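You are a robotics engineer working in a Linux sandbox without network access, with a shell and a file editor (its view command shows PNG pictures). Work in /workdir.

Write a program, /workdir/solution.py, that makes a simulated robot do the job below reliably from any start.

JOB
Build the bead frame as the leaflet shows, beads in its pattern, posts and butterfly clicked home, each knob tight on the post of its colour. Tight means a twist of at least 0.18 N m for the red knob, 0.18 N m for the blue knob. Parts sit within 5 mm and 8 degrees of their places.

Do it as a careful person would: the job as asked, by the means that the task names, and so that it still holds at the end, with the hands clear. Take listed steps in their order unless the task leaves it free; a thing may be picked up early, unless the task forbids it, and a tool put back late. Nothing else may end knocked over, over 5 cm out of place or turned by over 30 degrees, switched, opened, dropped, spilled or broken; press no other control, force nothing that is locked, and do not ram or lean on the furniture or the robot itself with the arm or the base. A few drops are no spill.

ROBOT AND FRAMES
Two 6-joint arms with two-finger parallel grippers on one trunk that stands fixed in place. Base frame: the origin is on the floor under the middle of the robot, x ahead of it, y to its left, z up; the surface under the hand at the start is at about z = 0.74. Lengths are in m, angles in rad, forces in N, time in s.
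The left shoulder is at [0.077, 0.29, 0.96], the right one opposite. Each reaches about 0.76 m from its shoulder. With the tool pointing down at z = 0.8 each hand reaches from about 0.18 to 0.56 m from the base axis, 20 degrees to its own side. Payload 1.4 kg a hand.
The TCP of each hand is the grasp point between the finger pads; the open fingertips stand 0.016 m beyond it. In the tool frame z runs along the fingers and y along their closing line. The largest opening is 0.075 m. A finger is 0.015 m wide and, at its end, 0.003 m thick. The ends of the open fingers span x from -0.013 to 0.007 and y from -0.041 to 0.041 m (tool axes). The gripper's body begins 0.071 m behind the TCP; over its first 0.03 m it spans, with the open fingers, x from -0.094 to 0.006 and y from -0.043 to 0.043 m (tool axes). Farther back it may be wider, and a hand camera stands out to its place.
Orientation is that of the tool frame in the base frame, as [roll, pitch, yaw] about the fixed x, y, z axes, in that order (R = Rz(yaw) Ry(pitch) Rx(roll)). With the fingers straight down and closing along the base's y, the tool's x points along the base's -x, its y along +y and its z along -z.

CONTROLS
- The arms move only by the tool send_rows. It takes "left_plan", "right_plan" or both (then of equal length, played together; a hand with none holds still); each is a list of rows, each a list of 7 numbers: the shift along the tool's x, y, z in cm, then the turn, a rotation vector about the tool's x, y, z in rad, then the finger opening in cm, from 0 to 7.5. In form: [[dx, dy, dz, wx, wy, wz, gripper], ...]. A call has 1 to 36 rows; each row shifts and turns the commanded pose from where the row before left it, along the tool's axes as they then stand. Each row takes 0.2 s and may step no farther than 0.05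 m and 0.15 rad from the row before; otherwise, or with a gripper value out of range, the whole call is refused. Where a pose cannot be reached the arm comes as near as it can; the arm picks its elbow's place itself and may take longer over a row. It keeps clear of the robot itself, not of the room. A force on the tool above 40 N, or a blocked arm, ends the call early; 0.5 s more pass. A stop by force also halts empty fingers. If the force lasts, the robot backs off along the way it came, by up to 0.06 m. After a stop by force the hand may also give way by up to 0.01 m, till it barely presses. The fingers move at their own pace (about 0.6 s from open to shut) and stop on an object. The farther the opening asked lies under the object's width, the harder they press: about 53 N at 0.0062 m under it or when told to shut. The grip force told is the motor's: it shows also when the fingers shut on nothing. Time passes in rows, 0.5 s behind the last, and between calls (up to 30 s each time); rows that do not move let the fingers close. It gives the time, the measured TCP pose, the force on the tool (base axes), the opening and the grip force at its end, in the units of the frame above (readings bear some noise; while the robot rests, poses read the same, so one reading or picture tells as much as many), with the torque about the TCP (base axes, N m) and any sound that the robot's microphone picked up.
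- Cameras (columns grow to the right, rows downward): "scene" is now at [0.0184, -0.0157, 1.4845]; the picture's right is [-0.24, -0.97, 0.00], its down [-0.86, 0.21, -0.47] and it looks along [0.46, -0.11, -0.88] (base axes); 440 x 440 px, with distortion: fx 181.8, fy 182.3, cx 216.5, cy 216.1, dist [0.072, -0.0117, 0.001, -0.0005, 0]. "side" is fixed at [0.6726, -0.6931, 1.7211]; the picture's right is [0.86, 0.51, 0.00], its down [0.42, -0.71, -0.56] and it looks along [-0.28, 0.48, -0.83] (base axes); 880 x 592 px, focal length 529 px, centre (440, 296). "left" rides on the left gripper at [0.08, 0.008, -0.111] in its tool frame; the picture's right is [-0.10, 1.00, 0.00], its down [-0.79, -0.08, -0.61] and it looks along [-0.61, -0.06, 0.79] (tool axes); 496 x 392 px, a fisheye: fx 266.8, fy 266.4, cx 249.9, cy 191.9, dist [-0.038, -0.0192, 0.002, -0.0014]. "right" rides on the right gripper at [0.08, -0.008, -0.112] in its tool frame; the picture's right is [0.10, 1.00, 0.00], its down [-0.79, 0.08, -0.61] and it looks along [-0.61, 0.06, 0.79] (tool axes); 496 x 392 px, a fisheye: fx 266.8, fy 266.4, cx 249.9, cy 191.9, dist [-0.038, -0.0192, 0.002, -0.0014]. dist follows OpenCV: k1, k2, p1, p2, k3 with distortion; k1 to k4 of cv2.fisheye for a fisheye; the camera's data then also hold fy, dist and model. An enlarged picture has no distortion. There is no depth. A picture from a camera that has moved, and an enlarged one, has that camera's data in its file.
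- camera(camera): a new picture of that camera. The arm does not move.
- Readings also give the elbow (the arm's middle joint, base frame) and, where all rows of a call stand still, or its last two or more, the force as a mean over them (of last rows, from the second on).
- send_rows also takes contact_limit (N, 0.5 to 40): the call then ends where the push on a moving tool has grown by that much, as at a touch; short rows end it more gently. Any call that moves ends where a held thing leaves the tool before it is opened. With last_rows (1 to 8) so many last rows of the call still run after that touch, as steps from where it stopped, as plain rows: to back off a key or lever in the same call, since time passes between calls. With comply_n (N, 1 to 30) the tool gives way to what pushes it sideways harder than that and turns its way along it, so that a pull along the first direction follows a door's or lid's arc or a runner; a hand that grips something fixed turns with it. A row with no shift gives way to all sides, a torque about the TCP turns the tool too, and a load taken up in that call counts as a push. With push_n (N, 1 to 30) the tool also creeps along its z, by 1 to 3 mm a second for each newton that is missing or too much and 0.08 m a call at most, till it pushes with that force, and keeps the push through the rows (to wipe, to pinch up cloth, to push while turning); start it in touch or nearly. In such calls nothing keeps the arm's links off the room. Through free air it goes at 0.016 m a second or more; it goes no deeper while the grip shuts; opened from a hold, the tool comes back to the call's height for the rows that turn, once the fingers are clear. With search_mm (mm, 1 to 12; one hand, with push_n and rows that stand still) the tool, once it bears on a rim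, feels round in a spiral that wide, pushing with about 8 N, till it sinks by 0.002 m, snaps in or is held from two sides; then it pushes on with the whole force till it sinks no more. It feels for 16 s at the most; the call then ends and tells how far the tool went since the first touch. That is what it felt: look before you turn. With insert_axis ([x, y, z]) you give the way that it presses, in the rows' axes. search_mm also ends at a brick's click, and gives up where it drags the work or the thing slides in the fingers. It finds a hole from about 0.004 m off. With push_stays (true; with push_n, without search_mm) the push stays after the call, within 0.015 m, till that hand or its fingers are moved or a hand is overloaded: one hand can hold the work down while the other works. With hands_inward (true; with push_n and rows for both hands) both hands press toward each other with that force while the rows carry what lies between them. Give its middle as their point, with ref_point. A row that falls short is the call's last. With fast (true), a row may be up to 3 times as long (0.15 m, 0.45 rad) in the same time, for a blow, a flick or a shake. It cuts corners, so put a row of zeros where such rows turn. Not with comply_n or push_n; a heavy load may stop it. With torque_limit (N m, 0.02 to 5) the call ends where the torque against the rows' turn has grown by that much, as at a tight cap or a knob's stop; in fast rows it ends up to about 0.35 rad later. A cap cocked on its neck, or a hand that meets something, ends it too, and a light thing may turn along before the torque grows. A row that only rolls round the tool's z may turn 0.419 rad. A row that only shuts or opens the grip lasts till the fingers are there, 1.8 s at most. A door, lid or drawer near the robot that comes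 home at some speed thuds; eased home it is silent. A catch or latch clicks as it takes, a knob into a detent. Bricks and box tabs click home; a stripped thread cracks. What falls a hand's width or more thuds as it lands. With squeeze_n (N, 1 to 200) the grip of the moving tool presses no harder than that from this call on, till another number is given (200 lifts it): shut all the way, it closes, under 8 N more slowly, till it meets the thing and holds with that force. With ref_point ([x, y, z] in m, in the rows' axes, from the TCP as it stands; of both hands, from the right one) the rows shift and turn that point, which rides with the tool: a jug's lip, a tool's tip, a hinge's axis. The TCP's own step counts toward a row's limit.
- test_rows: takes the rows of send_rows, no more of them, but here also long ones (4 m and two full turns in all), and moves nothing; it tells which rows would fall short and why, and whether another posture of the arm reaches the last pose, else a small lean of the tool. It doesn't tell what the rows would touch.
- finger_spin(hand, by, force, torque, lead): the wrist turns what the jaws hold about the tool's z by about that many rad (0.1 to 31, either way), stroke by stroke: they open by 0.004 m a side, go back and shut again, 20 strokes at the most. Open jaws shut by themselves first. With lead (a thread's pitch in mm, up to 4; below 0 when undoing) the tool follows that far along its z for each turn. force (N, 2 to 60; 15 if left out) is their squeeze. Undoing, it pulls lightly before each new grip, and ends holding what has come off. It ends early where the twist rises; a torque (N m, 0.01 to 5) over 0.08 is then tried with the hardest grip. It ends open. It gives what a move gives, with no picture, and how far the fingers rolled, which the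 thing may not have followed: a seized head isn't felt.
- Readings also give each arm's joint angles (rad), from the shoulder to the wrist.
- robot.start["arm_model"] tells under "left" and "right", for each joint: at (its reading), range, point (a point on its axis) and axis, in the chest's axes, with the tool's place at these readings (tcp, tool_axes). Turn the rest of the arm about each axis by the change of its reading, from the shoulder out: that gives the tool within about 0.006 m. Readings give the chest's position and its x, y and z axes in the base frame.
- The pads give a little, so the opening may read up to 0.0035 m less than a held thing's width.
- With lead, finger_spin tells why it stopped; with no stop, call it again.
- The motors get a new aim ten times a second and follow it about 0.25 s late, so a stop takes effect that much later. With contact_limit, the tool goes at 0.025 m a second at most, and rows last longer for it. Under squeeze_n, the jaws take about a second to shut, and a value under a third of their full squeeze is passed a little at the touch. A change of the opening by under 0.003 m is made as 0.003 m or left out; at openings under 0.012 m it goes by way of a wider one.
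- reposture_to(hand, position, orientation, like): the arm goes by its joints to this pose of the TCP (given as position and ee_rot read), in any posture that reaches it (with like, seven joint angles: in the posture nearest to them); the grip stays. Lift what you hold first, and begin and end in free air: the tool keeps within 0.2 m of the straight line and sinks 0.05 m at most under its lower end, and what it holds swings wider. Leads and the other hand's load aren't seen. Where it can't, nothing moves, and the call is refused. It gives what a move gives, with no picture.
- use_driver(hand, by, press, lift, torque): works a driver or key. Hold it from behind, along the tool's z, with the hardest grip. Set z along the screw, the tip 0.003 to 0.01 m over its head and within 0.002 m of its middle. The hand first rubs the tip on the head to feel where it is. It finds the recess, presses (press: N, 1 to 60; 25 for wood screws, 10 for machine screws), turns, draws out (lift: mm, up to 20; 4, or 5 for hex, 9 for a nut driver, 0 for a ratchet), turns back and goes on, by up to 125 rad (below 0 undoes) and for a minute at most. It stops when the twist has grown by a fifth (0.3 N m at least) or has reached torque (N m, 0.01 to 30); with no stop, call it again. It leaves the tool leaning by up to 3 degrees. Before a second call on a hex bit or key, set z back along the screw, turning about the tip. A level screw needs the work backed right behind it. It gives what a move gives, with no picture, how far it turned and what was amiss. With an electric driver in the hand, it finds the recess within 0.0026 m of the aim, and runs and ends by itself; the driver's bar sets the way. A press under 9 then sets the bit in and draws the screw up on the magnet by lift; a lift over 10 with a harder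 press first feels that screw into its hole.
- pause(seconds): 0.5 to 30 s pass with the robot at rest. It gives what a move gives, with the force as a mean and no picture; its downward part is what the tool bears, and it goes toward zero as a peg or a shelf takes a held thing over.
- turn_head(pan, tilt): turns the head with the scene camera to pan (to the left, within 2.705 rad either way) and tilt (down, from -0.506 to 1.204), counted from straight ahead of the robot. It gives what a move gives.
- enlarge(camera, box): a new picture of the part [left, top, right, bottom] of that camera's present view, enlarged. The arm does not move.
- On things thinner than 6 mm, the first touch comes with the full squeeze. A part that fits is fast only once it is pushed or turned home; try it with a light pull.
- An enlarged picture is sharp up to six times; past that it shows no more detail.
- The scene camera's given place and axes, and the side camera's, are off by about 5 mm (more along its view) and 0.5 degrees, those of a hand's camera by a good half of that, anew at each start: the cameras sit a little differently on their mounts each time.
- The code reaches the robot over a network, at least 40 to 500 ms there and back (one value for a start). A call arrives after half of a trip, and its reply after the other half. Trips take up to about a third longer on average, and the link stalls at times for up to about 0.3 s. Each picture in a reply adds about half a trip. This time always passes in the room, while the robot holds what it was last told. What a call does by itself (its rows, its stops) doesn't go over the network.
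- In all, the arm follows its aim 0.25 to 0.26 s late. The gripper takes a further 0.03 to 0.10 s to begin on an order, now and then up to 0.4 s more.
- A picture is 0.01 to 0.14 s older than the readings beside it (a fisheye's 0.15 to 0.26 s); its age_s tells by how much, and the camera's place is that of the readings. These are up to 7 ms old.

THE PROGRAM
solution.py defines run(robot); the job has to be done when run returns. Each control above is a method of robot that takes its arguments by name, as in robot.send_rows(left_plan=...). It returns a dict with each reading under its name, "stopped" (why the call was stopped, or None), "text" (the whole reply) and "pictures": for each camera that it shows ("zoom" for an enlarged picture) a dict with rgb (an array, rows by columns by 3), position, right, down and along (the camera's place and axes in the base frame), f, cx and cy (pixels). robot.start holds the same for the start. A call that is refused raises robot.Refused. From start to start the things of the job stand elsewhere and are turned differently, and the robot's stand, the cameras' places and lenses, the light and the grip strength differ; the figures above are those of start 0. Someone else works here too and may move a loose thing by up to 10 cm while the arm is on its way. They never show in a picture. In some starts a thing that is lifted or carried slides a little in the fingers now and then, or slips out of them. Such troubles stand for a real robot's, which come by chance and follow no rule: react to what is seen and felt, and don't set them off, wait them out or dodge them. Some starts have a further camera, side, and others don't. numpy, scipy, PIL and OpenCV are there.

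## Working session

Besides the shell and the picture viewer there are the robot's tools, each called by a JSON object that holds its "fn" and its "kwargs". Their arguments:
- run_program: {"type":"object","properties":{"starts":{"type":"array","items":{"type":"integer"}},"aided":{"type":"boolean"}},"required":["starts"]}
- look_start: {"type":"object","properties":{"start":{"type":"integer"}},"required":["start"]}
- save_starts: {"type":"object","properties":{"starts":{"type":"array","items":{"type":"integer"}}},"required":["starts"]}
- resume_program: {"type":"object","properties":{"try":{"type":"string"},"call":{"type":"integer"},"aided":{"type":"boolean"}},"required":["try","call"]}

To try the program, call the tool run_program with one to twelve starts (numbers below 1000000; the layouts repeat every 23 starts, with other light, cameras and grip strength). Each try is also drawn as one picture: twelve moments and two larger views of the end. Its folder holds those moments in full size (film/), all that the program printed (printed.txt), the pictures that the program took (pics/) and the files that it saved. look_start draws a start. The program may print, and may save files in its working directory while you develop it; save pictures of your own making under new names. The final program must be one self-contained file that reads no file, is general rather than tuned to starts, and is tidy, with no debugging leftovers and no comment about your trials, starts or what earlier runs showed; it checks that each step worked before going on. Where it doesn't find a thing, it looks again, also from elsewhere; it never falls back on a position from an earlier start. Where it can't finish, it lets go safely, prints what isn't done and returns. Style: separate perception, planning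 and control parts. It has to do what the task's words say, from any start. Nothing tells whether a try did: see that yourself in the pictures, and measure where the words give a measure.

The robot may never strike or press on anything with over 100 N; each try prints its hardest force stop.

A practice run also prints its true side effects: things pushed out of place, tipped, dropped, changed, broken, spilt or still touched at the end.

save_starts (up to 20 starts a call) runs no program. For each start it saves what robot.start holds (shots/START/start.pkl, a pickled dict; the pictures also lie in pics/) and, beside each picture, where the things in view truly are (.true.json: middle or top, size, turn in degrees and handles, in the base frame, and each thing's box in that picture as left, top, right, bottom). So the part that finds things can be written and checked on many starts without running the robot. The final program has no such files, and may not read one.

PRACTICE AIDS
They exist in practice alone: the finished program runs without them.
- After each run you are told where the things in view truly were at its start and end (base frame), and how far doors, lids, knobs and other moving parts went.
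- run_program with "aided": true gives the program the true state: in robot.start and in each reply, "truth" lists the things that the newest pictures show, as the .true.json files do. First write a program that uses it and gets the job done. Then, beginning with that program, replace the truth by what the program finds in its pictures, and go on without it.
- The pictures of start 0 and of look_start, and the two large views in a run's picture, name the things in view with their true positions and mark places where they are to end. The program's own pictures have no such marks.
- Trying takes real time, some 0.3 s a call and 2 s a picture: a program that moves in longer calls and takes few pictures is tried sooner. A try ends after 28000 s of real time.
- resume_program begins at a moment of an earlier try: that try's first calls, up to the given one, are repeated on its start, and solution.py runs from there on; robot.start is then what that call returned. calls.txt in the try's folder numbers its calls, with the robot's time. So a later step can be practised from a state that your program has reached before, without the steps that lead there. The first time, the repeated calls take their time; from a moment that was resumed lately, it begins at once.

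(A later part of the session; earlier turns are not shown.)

```bash
cd /workdir && cat src/h_workshop.py
```

```text
# ======================================================================================
# The workshop: the looks and moves that every step is made of.
# ======================================================================================

def box_corners(low, high):
    return np.array(list(itertools.product(*zip(low, high))), float)


def corners_of(thing):
    return apply(thing.pose, np.vstack([solid.bounds for solid in thing.shape.solids]))


def stray(shape, a, b):
    """How far the shape's farthest point moves from one pose to the other."""
    return np.linalg.norm(apply(a, shape.corners) - apply(b, shape.corners), axis=1).max()


def nearest_twin(thing, pose):
    """The turn that leaves the thing looking the same and brings it nearest to the pose."""
    twins = thing.shape.twins
    if thing.shape.order > 4:
        twins = twins[::thing.shape.order]
        rest = inverse(thing.pose)[None] @ pose
        twins = np.array([twin @ turn(Z * heading(inverse(twin) @ rest[0])) for twin in twins])
    return min(twins, key=lambda twin: gap(thing.pose @ twin, pose)[1])


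class Workshop:
    """Knows what is where on the table, and handles single things."""

    def __init__(self, robot):
        self.robot = robot
        self.arms = {hand: Arm(robot, hand) for hand in SIDES}
        self.models = {hand: arm.model for hand, arm in self.arms.items()}
        self.cameras = Cameras(robot, self.arms)
        self.things, self.table, self.base, self.pattern = [], None, None, None
        self.margin = 0.035

    def others(self, *things):
        return [thing for thing in self.things if thing not in things]

    def loose(self, kind):
        return [thing for thing in self.things if thing.kind == kind and thing.seat is None]

    def room(self, arm, margin=None):
        things = self.others(arm.load.thing) if arm.load else self.things
        load = arm.load and (arm.load.thing, arm.load.pose)
        return Room(arm.model, things, max(arm.width, arm.opening), load, margin or self.margin)

    # ---- moving ----

    def go(self, arm, joints):
        """Moves to a posture by a roomy way; failing that, it first edges out of where it is, then takes a narrow way."""
        route = self.room(arm).path(arm.joints, joints)
        if route is None and self.back_away(arm, 0.0, self.margin):
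            route = self.room(arm).path(arm.joints, joints)
        for margin in (0.012, 0.005):
            route = self.room(arm, margin).path(arm.joints, joints) if route is None else route
        if route is None:
            raise Trouble(f"there is no clear way for the {arm.hand} arm")
        arm.follow(route)

    def travel(self, arm, joints):
        """Moves one arm through the open, with the other out of its way."""
        for other in self.arms.values():
            if other is not arm:
                self.park(other)
        self.go(arm, joints)

    def park(self, arm):
        """Takes the arm out of the head's view; a load stays over the table."""
        if arm.load:
            self.go(arm, WAITING)
        elif not arm.parked:
            self.go(arm, PARKED)

    def back_away(self, arm, least=0.01, roomy=ROOMY):
        way = self.room(arm).way_out(arm.pose, least, roomy)
        if way is not None:
            arm.glide(way)
        return way is not None

    # ---- looking ----

    def view_from_above(self):
        for arm in self.arms.values():
            self.park(arm)
        tiles = [box_corners((x, y, TABLE), (x + 0.42, y + 0.42, TABLE)) for x in (0.1, 0.5) for y in (-1.0, -0.6, -0.2, 0.2)]
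        return top_view([self.cameras.look("scene", tile, 0.01) for tile in tiles])

    def read_leaflet(self):
        tiles = [box_corners((0.6, y, TABLE), (0.8, y + 0.6, TABLE + 0.3)) for y in (-0.75, -0.2)]
        axes = LOOKING_DOWN @ turn(X * 50 * DEG)[:3, :3]
        pose, _ = find_leaflet(stitch([self.cameras.look("scene", tile) for tile in tiles], axes, 600, (450, 220), (850, 420)))
        halves = [apply(pose @ SHEET_POSE, box_corners((0, y, 0), (0, y + SHEET[0] / 2, SHEET[1]))) for y in (-SHEET[0] / 2, 0)]
        views = [self.cameras.look("scene", half, 0.02) for half in halves]
        return read_pattern(stitch(views, axes, 1000, (750, 350), (1400, 700)), pose)

    def survey(self):
        """Reads the leaflet, and finds the table and what lies on it."""
        for arm in self.arms.values():
            if not arm.parked:
                arm.follow(np.array([arm.joints, np.r_[arm.joints[0], PARKED[1:]], PARKED]))
        for pan, tilt in ((0.0, 0.85), (0.25, 0.7), (-0.3, 0.7), HEAD):
            self.cameras.turn_head(pan, tilt)
            self.pattern, pose = self.read_leaflet()
            if self.pattern:
                break
        self.cameras.turn_head(*HEAD)
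        top = self.view_from_above()
        self.table = find_table(top)
        self.things = find_kit(top, [Thing("leaflet", level(pose))], self.table)
        if not self.pattern or not self.loose("base"):
            raise Trouble("the leaflet's pattern or the base is not to be made out")
        self.base = self.loose("base")[0]

    def look_again(self):
        """Finds the frame anew, and the loose things that have left their places."""
        top = self.view_from_above()
        held = [arm.load.thing for arm in self.arms.values() if arm.load]
        built = [thing for thing in self.things if thing.seat is not None]
        kept = [thing for thing in self.others(self.base, *built)
                if thing.kind == "leaflet" or thing in held or still_there(top, thing, self.others(thing))]
        if self.base not in held:
            pose = find_frame(top, self.frame_solids(built), self.base.pose, bodies_of(kept))
            if pose is None:
                raise Trouble("the frame is not to be found")
            self.set_base(pose)
        self.things = find_kit(top, kept + [self.base] + built, self.table, fallen=True)

    def calibrate(self, count):
        """Shows the base to all cameras, to learn how the arms and the cameras truly stand."""
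        base, calibration = self.base, self.cameras.calibration
        calibration.new_place(base.pose)
        others = bodies_of(self.others(base))
        for arm in self.arms.values():
            self.park(arm)
        view = self.cameras.look("scene", corners_of(base), 0.02)
        fit = fit_outline([view], base.shape.solids, base.pose, spread(base.pose, [0.01] * 3, [0.03] * 3), others)
        if fit.support < 0.4:
            raise Trouble("the base is not where it was seen")
        calibration.add("scene", view, fit)
        for arm in self.arms.values():
            todo = lookouts(self.room(arm), apply(base.pose, base.shape.skin[::25]), self.others(base), count)
            while todo:
                joints = todo.pop(int(np.argmin([np.abs(joints - arm.joints).max() for joints in todo])))
                if self.room(arm).path(arm.joints, joints) is None:
                    continue
                self.travel(arm, joints)
                view = self.cameras.look(arm.hand, corners_of(base), 0.04)
                doubt = spread(base.pose, [0.012] * 3, [0.05] * 3, pivot=view.eye)
                start = rough_match(view, base.shape.solids, base.pose, doubt, others)
                fit = fit_outline([view], base.shape.solids, base.pose, doubt, others, 16.0, start)
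                if fit.support > 0.5:
                    calibration.add(arm.hand, view, fit)
                    base.pose = calibration.solve()

    def measure(self, name, solids, pose, others, doubts, turns=(0,), also=()):
        """Fits solids to a new view, within the first of the doubts that will do, and then to close-ups if it is coarse.

        also holds views from other cameras that count as well.
        """
        corners = apply(pose, np.vstack([solid.bounds for solid in solids]))
        view, best = self.cameras.look(name, corners, 0.014), None
        for doubt in doubts:
            fit = locate([view, *also], solids, pose, doubt, others, turns)
            if best is None or fit.merit > best[0].merit + 0.06:
                best = fit, doubt
            if best[0].merit > 0.85:
                break
        fit, doubt = best
        if fit.support < 0.5 or fit.seen < 15:
            return None
        if view.focal < 1.8 * self.cameras.lenses[name]["f"]:
            return self.refine(name, solids, pose, others, doubt, fit.pose, fit.pose, also)
        return fit.pose

    def refine(self, name, solids, pose, others, doubt, start, otherwise=None, also=()):
        views = self.cameras.close_ups(name, [(start, solid) for solid in solids], others)
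        fit = views and fit_outline([*views, *also], solids, pose, doubt, others, 8.0, start)
        return fit.pose if fit and fit.support > 0.55 else otherwise

    def examine(self, name, thing, *doubts, also=()):
        """The thing's pose in a new view of the place where it should be, or None."""
        turns = np.array([0, 1, -1]) * 15 * DEG if "knob" in thing.kind else (0,)
        pose = self.measure(name, thing.shape.details, thing.pose, bodies_of(self.others(thing)), doubts, turns, also)
        return None if pose is None else pose @ nearest_twin(Thing(thing.kind, pose), thing.pose)

    def find_again(self, arm, thing):
        """Measures a resting thing with the hand's camera; false if it is not seen about where it was."""
        tilt = 0.05 if thing.kind in STAND_DEPTH else 0.01
        pose = self.examine(arm.hand, thing, spread(thing.pose, (0.003, 0.003, 0.002), (0.006, 0.006, 0.06), pivot=thing.centre),
                            spread(thing.pose, (0.007, 0.007, 0.003), (tilt, tilt, 0.2), pivot=thing.centre))
        if pose is not None:
            thing.pose = pose
        return pose is not None

    def viewpoints(self, arm, thing, count=2):
        """Pauses where the arm is, and then at further places from which its camera sees the thing."""
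        if not arm.parked:
            yield
        points = apply(thing.pose, thing.shape.skin[::len(thing.shape.skin) // 40 + 1])
        for joints in lookouts(self.room(arm), points, self.others(thing), count, 0.3):
            if self.room(arm).path(arm.joints, joints) is not None:
                self.travel(arm, joints)
                yield

    def check_load(self, arm, least=0.0, also=()):
        """Measures how the load sits between the fingers; a change of less than least is put down to a poor view."""
        load, tool = arm.load, arm.pose
        pose = self.examine(arm.hand, load.thing, *(
            spread(load.thing.pose, (slide, 0.001, 0.7 * slide), (0.008, 10 * slide, 0.008), tool[:3, :3], tool[:3, 3])
            for slide in (0.002, 0.006, 0.015)), also=also)
        if pose is not None and stray(load.thing.shape, pose, load.thing.pose) >= least:
            load.thing.pose, load.pose = pose, inverse(arm.pose) @ pose
        return pose is not None

    def head_views(self, thing):
        """A view of the thing from the head, set right by the frame that it also shows; none if that is hidden."""
        view = self.cameras.look("scene", np.vstack([corners_of(thing), corners_of(self.base)]), 0.01)
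        doubt = spread(self.base.pose, [0.003] * 3, [0.003] * 3)
        fit = fit_outline([view], self.base.shape.solids, self.base.pose, doubt, bodies_of(self.others(self.base)))
        log('  head view', mm(difference(fit.pose, self.base.pose)), round(fit.support, 2), fit.seen)
        view.pose = self.base.pose @ inverse(fit.pose) @ view.pose
        return [view] if fit.support > 0.6 and fit.seen > 60 else []

    def watch_load(self, arm):
        """Measures with the head's camera where a long load is, at the height that the arm gives it."""
        load = arm.load
        pose = self.examine("scene", load.thing, spread(load.thing.pose, (0.003, 0.003, 0.0005), (0.003, 0.003, 0.02)))
        if pose is not None:
            load.thing.pose, load.pose = pose, inverse(arm.pose) @ pose
        return pose is not None

    def set_base(self, pose):
        self.base.pose = pose
        for thing in self.things:
            if thing.seat is not None:
                thing.pose = pose @ thing.seat

    def frame_solids(self, parts):
        return self.base.shape.solids + [Solid(apply(thing.seat, solid.corners), solid.colour)
                                         for thing in parts for solid in thing.shape.details]

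    def check_frame(self, name, just_seen=False):
        """Measures the base, with the posts and the rail if they are on it."""
        firm = [thing for thing in self.things if thing.seat is not None and thing.kind.endswith(("post", "rail"))]
        solids = self.frame_solids(firm)
        others, guess = bodies_of(self.others(self.base, *firm)), level(self.base.pose)
        doubt = spread(guess, (0.004, 0.004, 0.002), (0.006, 0.006, 0.015))
        pose = self.refine(name, solids, guess, others, doubt, self.base.pose) if just_seen else None
        if pose is None:
            pose = self.measure(name, solids, guess, others, [doubt])
        if pose is not None:
            self.set_base(pose)
        return pose is not None

    # ---- handling ----

    def take(self, plan):
        """Comes up to the thing, looking twice whether it is still there, and lifts it."""
        arm, thing, seen = self.arms[plan.hand], plan.thing, plan.thing.centre
        arm.fingers(opening_for(plan.width))
        room, tool = self.room(arm), thing.pose @ plan.grasp
        stops = [inverse(tool) @ stop for least in (0.065, 0.03) if (stop := room.way_out(tool, least)) is not None]
        if not stops:
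            raise Trouble(f"there is no way in to the {thing.kind}")
        self.travel(arm, arm.model.solve(tool @ stops[0]))
        found = self.find_again(arm, thing)
        if found and len(stops) > 1 and np.linalg.norm(thing.centre - seen) < 0.012:
            arm.creep(thing.pose @ plan.grasp @ stops[1])
            found = self.find_again(arm, thing)
        if not found or np.linalg.norm(thing.centre - seen) > 0.012:
            thing.failed_grasps.append(plan.grasp)
            raise Trouble(f"the {thing.kind} is not where it was seen")
        tool = thing.pose @ plan.grasp
        arm.creep(*between(tool @ stops[-1], tool, 4))
        arm.fingers(0)
        if abs(arm.width + 0.0015 - plan.width) > 0.005:
            thing.failed_grasps.append(plan.grasp)
            raise Trouble(f"the {arm.hand} hand has missed the {thing.kind}")
        arm.load = Load(thing, inverse(tool) @ thing.pose, plan.width)
        lifted = raised(tool, lift_height(thing))
        arm.glide(*between(tool, lifted, 4))
        if gap(arm.pose, lifted)[0] > 0.008:
            arm.creep(lifted, lifted)
        return arm

    def let_go(self, arm):
        """Opens the fingers a little and backs away."""
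        load, arm.load = arm.load, None
        arm.fingers(opening_for(load.width, 0.005))
        self.back_away(arm, 0.03)
        return load.thing

    def put_down(self, arm, pose):
        self.travel(arm, arm.model.solve(raised(pose, 0.028) @ inverse(arm.load.pose)))
        self.check_load(arm)
        tool = pose @ inverse(arm.load.pose)
        lowest = min(apply(tool, solid.corners)[:, 2].min() for solid in gripper_solids(arm.width) + camera_solids(arm.hand))
        tool = raised(tool, max(-0.002, TABLE + 0.001 - lowest))
        arm.creep(raised(tool, 0.018), raised(tool, 0.010))
        arm.glide(tool, step=0.005)
        thing = self.let_go(arm)
        thing.pose = pose
        if not any(self.find_again(arm, thing) for _ in self.viewpoints(arm, thing, 1)):
            raise Trouble(f"the {thing.kind} has not stayed where it was put")

    def draw_nearer(self, thing, hand, tools):
        """Slides a thing over the table with the fingertips pressed on its top."""
        arm, seen = self.arms[hand], thing.centre
        arm.fingers(0)
        self.travel(arm, arm.model.solve(raised(tools[0], 0.03)))
        if not self.find_again(arm, thing) or np.linalg.norm(thing.centre - seen) > 0.012:
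            raise Trouble(f"the {thing.kind} is not where it was seen")
        tools = frame(thing.centre - seen) @ tools
        arm.creep(*between(arm.pose, raised(tools[0], 0.006), 3))
        arm.press(3, rows=8)
        tools = raised(tools, (arm.pose - tools[0])[2, 3])
        arm.glide(*tools[1:], step=0.004, **arm.pushing(3))
        arm.glide(raised(tools[-1], 0.03))
        tips = apply(tools[[0, -1]], Z[None] * FINGERTIP)[:, 0]
        thing.pose = shift(*(tips[1] - tips[0])[:2]) @ thing.pose
        if not self.find_again(arm, thing):
            raise Trouble(f"the {thing.kind} has not come along")

    def recover(self):
        """Gets the hands clear after a mishap, and looks at the table anew."""
        for arm in self.arms.values():
            if arm.load and arm.width < arm.load.width - 0.008:
                self.things.remove(arm.load.thing)
                arm.load = None
            if not arm.parked:
                if not arm.load and arm.opening == 0:
                    arm.fingers(opening_for(arm.width, 0.006))
                self.back_away(arm, 0.0)
        self.look_again()
```

```bash
cd /workdir && cat src/i_job.py
```

```text
# ======================================================================================
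# The job.
# ======================================================================================

TWIST = 0.36                             # what a knob is tightened to: twice the twist asked for, as its reading is rough


class Aim:
    """A held part on its way down to its seat. The offset is what touches have taught."""

    def __init__(self, arm, base, step, seat):
        self.arm, self.base, self.step, self.seat, self.offset = arm, base, step, seat, np.zeros(3)

    def tool(self, height):
        """The tool's pose that holds the part so far above its seat."""
        return frame(self.offset + Z * height) @ self.base.pose @ self.seat @ inverse(self.arm.load.pose)

    @property
    def miss(self):
        """From the seat to the part, at the end that goes in."""
        thing = self.arm.load.thing
        foot = thing.shape.centre * (1 - np.sign(self.seat[2, 2]))
        return apply(thing.pose, foot) - apply(self.base.pose @ self.seat, foot) - self.offset

    @property
    def wide(self):
        """The level miss, at the worse end of a long part."""
        turn_miss = difference(self.arm.pose, self.tool(0))[5]
        return np.linalg.norm(self.miss[:2]) + abs(turn_miss) * self.arm.load.thing.shape.corners[:, 0].max()

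    @property
    def height(self):
        return self.miss[2]

    def learn(self, excess):
        """The part has touched while it seemed so much too high. Pictures leave most doubt along the line of sight."""
        sight = unit((self.arm.pose @ self.arm.model.mount)[:3, 3] - apply(self.base.pose @ self.seat, Z * 0))
        self.offset = np.clip(self.offset + sight * excess / max(sight[2], 0.4), -0.008, 0.008)


class Job(Workshop):
    def __init__(self, robot):
        super().__init__(robot)
        self.steps, self.done = [], 0

    @property
    def mishaps(self):
        """Besides troubles and refusals: what a calculation raises when a picture gives it nothing to work on."""
        return Trouble, self.robot.Refused, ValueError, IndexError, np.linalg.LinAlgError, cv2.error

    def persist(self, action, *arguments, tries=6):
        """Does the action, recovering and beginning it again when it runs into trouble."""
        for attempt in range(tries):
            try:
                if attempt and self.base:
                    self.recover()
                return action(*arguments)
            except self.mishaps as trouble:
                log(traceback.format_exc() * (not isinstance(trouble, Trouble)))
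                print(f"Trouble: {trouble}.")
        raise Trouble("the same step has failed again and again")

    def do(self):
        self.persist(self.survey, tries=3)
        self.steps = building_steps(self.pattern)
        self.persist(self.calibrate, 6)
        self.margin = 0.02
        self.persist(self.look_again)
        self.persist(self.set_up_base)
        self.persist(self.calibrate, 3)
        for step in self.steps:
            self.persist(self.build, step)
            self.done += 1

    # ---- getting things ready ----

    def holder(self):
        return next((arm for arm in self.arms.values() if arm.load), None)

    def shift_thing(self, plan):
        if plan is None:
            raise Trouble("a thing that has to be moved is out of reach")
        self.put_down(self.take(plan), plan.end)

    def bring_nearer(self, loose, goal):
        """Moves one of the loose things to a place from which it is easier to bring to the goal."""
        for thing in loose:
            if plan := stopover(self.models, thing, self.others(thing), self.table, goal):
                return self.shift_thing(plan)
        for thing in loose:
            if plan := not in_stand(thing) and drag(self.models, thing, self.others(thing)):
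                return self.draw_nearer(thing, *plan)
        raise Trouble(f"no {loose[0].kind} is within reach")

    def empty_hand(self):
        """Puts what is held on a free place of the table."""
        arm = self.holder()
        if arm:
            load = arm.load
            self.check_load(arm)
            pose = resting_place(self.models, arm.hand, load, self.others(load.thing), self.table)
            if pose is None:
                raise Trouble(f"there is no place to put the {load.thing.kind}")
            self.put_down(arm, pose)

    def set_up_base(self):
        """Puts the base where both hands can work on it from above."""
        self.empty_hand()
        sites = building_sites(self.models, self.base, self.things, self.table)
        if not sites:
            raise Trouble("there is no room to build in")
        site, in_way = sites[0]
        for thing in in_way:
            goal = next(step for step in self.steps if step.kind == thing.kind).goal(site)
            self.shift_thing(stopover(self.models, thing, self.others(thing), self.table, goal, [Thing("base", site)]))
        self.shift_thing(Planner(self.models, self.base, self.others(self.base)).transfer(Goal([site], 0.02)))

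    def fetch(self, step):
        """Gets a part for the step into a hand that can build it in."""
        goal, arm = step.goal(self.base.pose), self.holder()
        if arm and arm.load.thing.kind == step.kind and self.check_load(arm) and self.end_for(arm, goal) is not None:
            return arm
        self.empty_hand()
        for _ in range(4):
            loose = sorted(self.loose(step.kind), key=lambda thing: reaches(self.models, thing.centre).min())
            plans = [plan for thing in loose if (plan := Planner(self.models, thing, self.others(thing)).transfer(goal))]
            if plans:
                return self.take(min(plans, key=lambda plan: plan.cost))
            if not loose:
                break
            self.bring_nearer(loose, goal)
        raise Trouble(f"no {step.kind} can be brought to its place")

    # ---- aiming ----

    def end_for(self, arm, goal):
        load = arm.load
        return Planner(self.models, load.thing, self.others(load.thing)).best_end(arm.hand, inverse(load.pose), load.width, goal)

    def hover(self, arm, step):
        """Brings the load to above its place, and measures it and the frame."""
        for _ in range(2):
            end = self.end_for(arm, step.goal(self.base.pose))
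            if end is None:
                raise Trouble(f"the {step.kind} sits too far askew in the hand")
            aim = Aim(arm, self.base, step, inverse(self.base.pose) @ end)
            self.travel(arm, arm.model.solve(self.showing(aim)))
            if self.size_up(aim) < 0.012:
                break
        return aim

    def showing(self, aim):
        arm, tool = aim.arm, aim.tool(aim.step.depth + HOVER + 0.016)
        if aim.step.kind == "rail":
            return tool
        return showing_pose(self.room(arm), tool, arm.load, self.others(arm.load.thing), self.base.pose[:3, 1],
                            self.cameras.pose("scene"))

    def size_up(self, aim):
        """Measures the load and the frame, and tells how far the load has moved in the fingers."""
        load, before = aim.arm.load, aim.arm.load.pose
        self.check_load(aim.arm)
        sighted = self.sight(aim)
        if (load.thing.shape.tall or not sighted) and (also := self.head_views(load.thing)):
            self.check_load(aim.arm, also=also)
        elif not sighted:
            raise Trouble("the frame is not where it was seen")
        return stray(load.thing.shape, load.pose, before)

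    def sight(self, aim, just_seen=False):
        """Measures the frame under the load. The rail hides it from the hand's camera, so the head's looks at both."""
        if aim.step.kind == "rail":
            return self.check_frame("scene", just_seen) and self.watch_load(aim.arm)
        return self.check_frame(aim.arm.hand, just_seen)

    def align(self, aim):
        """Sinks to just above the first touch, looking and correcting on the way."""
        arm, rise = aim.arm, aim.step.depth + HOVER
        arm.creep(aim.tool(rise + 0.010), aim.tool(rise + 0.006))
        for extra in (0.002, 0.0, -0.001, -0.002):
            self.sight(aim, True)
            if extra == 0 and aim.step.kind != "rail":
                self.check_load(arm, 0.003)
            log('  miss', mm(np.r_[aim.miss, difference(arm.pose, aim.tool(0))[3:]]))
            if extra <= 0 and aim.wide < (0.0015 if aim.step.slide else 0.0008):
                break
            arm.creep(aim.tool(rise + extra))

    def aim_at_rod(self, aim):
        """A rod leans a little in its hole; this aims a bead at its top."""
        rod = min((thing for thing in self.things if thing.kind == "rod"),
                  key=lambda thing: np.linalg.norm(thing.centre - (self.base.pose @ aim.seat)[:3, 3]))
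        foot, top = sorted(apply(rod.pose, np.outer((0, ROD_LENGTH), Z)), key=lambda point: point[2])
        pose = self.examine(aim.arm.hand, rod, spread(rod.pose, [0.0003] * 3, (0.015, 0.015, 0.001), pivot=foot + Z * ROD_DEPTH / 2))
        if pose is not None:
            aim.offset = np.clip(apply(pose @ inverse(rod.pose), top) - top, -0.004, 0.004) * (1, 1, 0)

    # ---- building in ----

    def bear_down(self, aim, height, force=5):
        """Sinks with a light push till the part goes no farther or is at this height."""
        for _ in range(5):
            before = aim.height
            aim.arm.press(force, rows=int(np.clip((before - height) / 0.002, 4, 16)))
            log('  bear', mm(np.r_[aim.miss, 0, 0, 0]))
            if before - aim.height < 0.001 or aim.height < height + 0.002 and aim.step.slide:
                break

    def draw_out(self, aim):
        aim.arm.glide(raised(aim.arm.pose, max(0.004, aim.step.depth + HOVER + 0.008 - aim.height)), step=0.008)

    def try_again(self, aim):
        """Lifts the load off and measures it anew; what touches have taught holds only if it has not moved."""
        self.draw_out(aim)
        aim.arm.glide(self.showing(aim))
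        if self.size_up(aim) > 0.002:
            aim.offset = np.zeros(3)

    def plug_in(self, aim):
        """Sets a part into its hole, or over its stud, as far as a light push takes it."""
        arm, step = aim.arm, aim.step
        inside = step.short + min(0.005, (step.depth - step.short) / 2)
        for attempt in range(4):
            self.align(aim)
            self.bear_down(aim, step.short - 0.002)
            touch = aim.height
            if touch > max(step.depth - 0.006, inside - 0.0008) and (attempt > 1 or not arm.load.thing.shape.tall):
                arm.press(8, 4)
                self.bear_down(aim, step.short - 0.002)
            if step.short + 0.003 < aim.height < step.depth - 0.006:
                self.bear_down(aim, step.short, 9)
            if aim.height < inside:
                return
            aim.learn(touch - step.depth + 0.0005)
            log('LEARNED', aim.offset * 1000)
            self.try_again(aim)
        raise Trouble(f"the {step.kind} does not go in")

    def thread_on(self, aim):
        """Puts a bead over its rod, and takes it down as far as the hand has room."""
        arm, step, load = aim.arm, aim.step, aim.arm.load
        for _ in range(4):
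            self.aim_at_rod(aim)
            self.align(aim)
            self.bear_down(aim, step.depth - 0.016)
            if aim.height > step.depth - 0.010:
                arm.press(6, 6)
                self.bear_down(aim, step.depth - 0.016)
            if aim.height < step.depth - 0.010:
                break
            self.try_again(aim)
        else:
            raise Trouble(f"the {step.kind} does not go over the rod")
        planner = Planner(self.models, load.thing, self.others(load.thing))
        height = planner.descent(arm.hand, inverse(load.pose), load.width, self.base.pose @ aim.seat, step.goal(self.base.pose))[1]
        aim.offset = np.zeros(3)
        arm.glide(aim.tool(min(height, step.depth - 0.02) + 0.002), step=0.005, contact_limit=14)
        log('  release', mm(np.r_[aim.miss, 0, 0, 0]), height)

    def click_home(self, aim, snaps):
        """Pushes harder and harder till the part is heard to snap in."""
        arm, start = aim.arm, aim.arm.pose
        for force in (9, 13, 17, 21, 25, 30):
            if arm.snaps > snaps or np.linalg.norm(difference(arm.pose, start)[:2]) > 0.008:
                break
            arm.brace(force - 3)
            arm.press(force)
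            log('  click', force, mm(np.r_[aim.miss, 0, 0, 0]))
        arm.brace(0)
        arm.press(1)
        if arm.snaps == snaps:
            raise Trouble(f"the {aim.step.kind} has not clicked home")

    def set_in(self, step):
        """Fetches a part and puts it in its place; a knob is left on the start of its thread, still in the fingers."""
        arm = self.fetch(step)
        aim, snaps = self.hover(arm, step), arm.snaps
        try:
            (self.thread_on if step.slide else self.plug_in)(aim)
            if step.kind.endswith(("post", "butterfly")):
                self.click_home(aim, snaps)
        except Trouble:
            if arm.width > arm.load.width - 0.008:
                self.draw_out(aim)
            raise
        step.part = arm.load.thing
        step.part.seat = raised(aim.seat, step.short * step.kind.endswith("knob"))
        self.set_base(self.base.pose)
        if step.kind.endswith("knob"):
            arm.load = None
        else:
            self.let_go(arm)
        return arm

    def grip_knob(self, arm, knob):
        """Shuts the fingers on a knob on its stud, with the wrist wound back for a stroke."""
        arm.fingers(0.050)
        if np.linalg.norm(arm.pose[:3, 3] - knob.centre) > 0.03:
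            tools = about_knob(knob, np.arange(0, 360, 10) * DEG)
            tool = tools[np.argmax(arm.model.slack(arm.model.solve(tools)))]
            self.travel(arm, arm.model.solve(raised(tool, 0.03)))
            self.follow_knob(arm, knob)
            arm.creep(*between(arm.pose, stroke(arm.model, knob, arm.pose, 1)[0], 3))
        arm.glide(*stroke(arm.model, knob, arm.pose, 1)[::2], swing=0.14)
        self.follow_knob(arm, knob)
        arm.creep(stroke(arm.model, knob, arm.pose, 1)[0])
        arm.fingers(0)

    def follow_knob(self, arm, knob):
        """Measures how far down the knob has come, and where it has taken the frame."""
        pose = self.examine(arm.hand, knob, spread(knob.pose, [0.003] * 3, (0.006, 0.006, 0.3), pivot=knob.centre))
        if pose is None:
            raise Trouble(f"the {knob.kind} is not to be seen on its stud")
        knob.seat = flat(*knob.seat[:2, 3], heading(inverse(self.base.pose) @ pose), pose[2, 3] - self.base.pose[2, 3])
        self.set_base(shift(*(pose - knob.pose)[:2, 3]) @ self.base.pose)

    def tighten(self, arm, tools, drag):
        """Turns through a stroke in small steps; true as soon as the twist has got high enough."""
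        twists = [0.0]
        for tool in tools[1:]:
            twists.append(arm.glide(tool, swing=0.14)[arm.hand + "_moment"][2] - drag)
            if np.mean(twists[-2:]) > TWIST:
                break
        log('  twists', np.round(twists, 2))
        return np.mean(twists[-2:]) > TWIST

    def screw_tight(self, arm, step):
        """Turns the knob down in long strokes, and from near its seat on in small steps till it is tight."""
        knob, drags, resists = step.part, [0.08], False
        for number in range(24):
            if number or arm.opening:
                self.grip_knob(arm, knob)
            height, tools = knob.seat[2, 3] - step.seat[2, 3], stroke(arm.model, knob, arm.pose, -1)[::2]
            log('  stroke', round(height * 1000, 2), resists, drags[-1])
            if height > 0.0035 and not resists:
                push = {"push_n": 3} if height > step.short - 0.002 else {}
                reply = arm.glide(*tools, swing=0.14, torque_limit=0.4, **push)
                drags.append(reply[arm.hand + "_moment"][2])
                resists = bool(reply["stopped"]) or drags[-1] > 0.28
            elif self.tighten(arm, tools, np.clip(np.median(drags), 0.04, 0.15)):
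                arm.fingers(0.050)
                self.back_away(arm, 0.03)
                knob.seat = frame(step.seat[:3, 3], knob.seat[:3, :3])
                return
            else:
                resists = False
        raise Trouble(f"the {knob.kind} does not get tight")

    def build(self, step):
        """Does one step of the leaflet, or what is left of it after a mishap."""
        if step.part and sum(thing.kind == step.kind for thing in self.things) < KIT[step.kind]:
            self.things.append(step.part)
        if step.part in self.things:
            arm = min(self.arms.values(), key=lambda arm: arm.model.reach(step.part.centre))
        else:
            arm = self.set_in(step)
        try:
            if step.kind.endswith("knob"):
                self.screw_tight(arm, step)
            self.inspect(arm, step)
        except Trouble:
            self.things.remove(step.part)
            raise

    def inspect(self, arm, step):
        """Looks whether the part, now let go, sits in its place."""
        part = step.part
        for _ in self.viewpoints(arm, part, 3):
            if self.check_frame(arm.hand) and self.find_again(arm, part):
                off = part.centre - apply(self.base.pose @ step.seat, part.shape.centre)
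                log('RESULT', part.kind, mm(np.r_[off, 0, 0, 0]))
                self.set_base(self.base.pose)
                sight = unit(part.centre - self.cameras.pose(arm.hand)[:3, 3])
                if np.linalg.norm(off - 0.5 * sight * (off @ sight)) < 0.005:
                    return
        raise Trouble(f"the {part.kind} is not in its place")

    def wind_up(self):
        """Leaves the hands empty and clear, and says what is left to do."""
        for action in [self.empty_hand] + [functools.partial(self.park, arm) for arm in self.arms.values()]:
            try:
                action()
            except self.mishaps as trouble:
                print(f"Trouble: {trouble}.")
        left = [step.kind for step in self.steps[self.done:]] if self.steps else ["everything"]
        print("Not built in: " + ", ".join(left) + "." if left else "The bead frame is built.")


def run(robot):
    job = Job(robot)
    try:
        job.do()
    except Trouble as trouble:
        print(f"Giving up: {trouble}.")
    job.wind_up()
```

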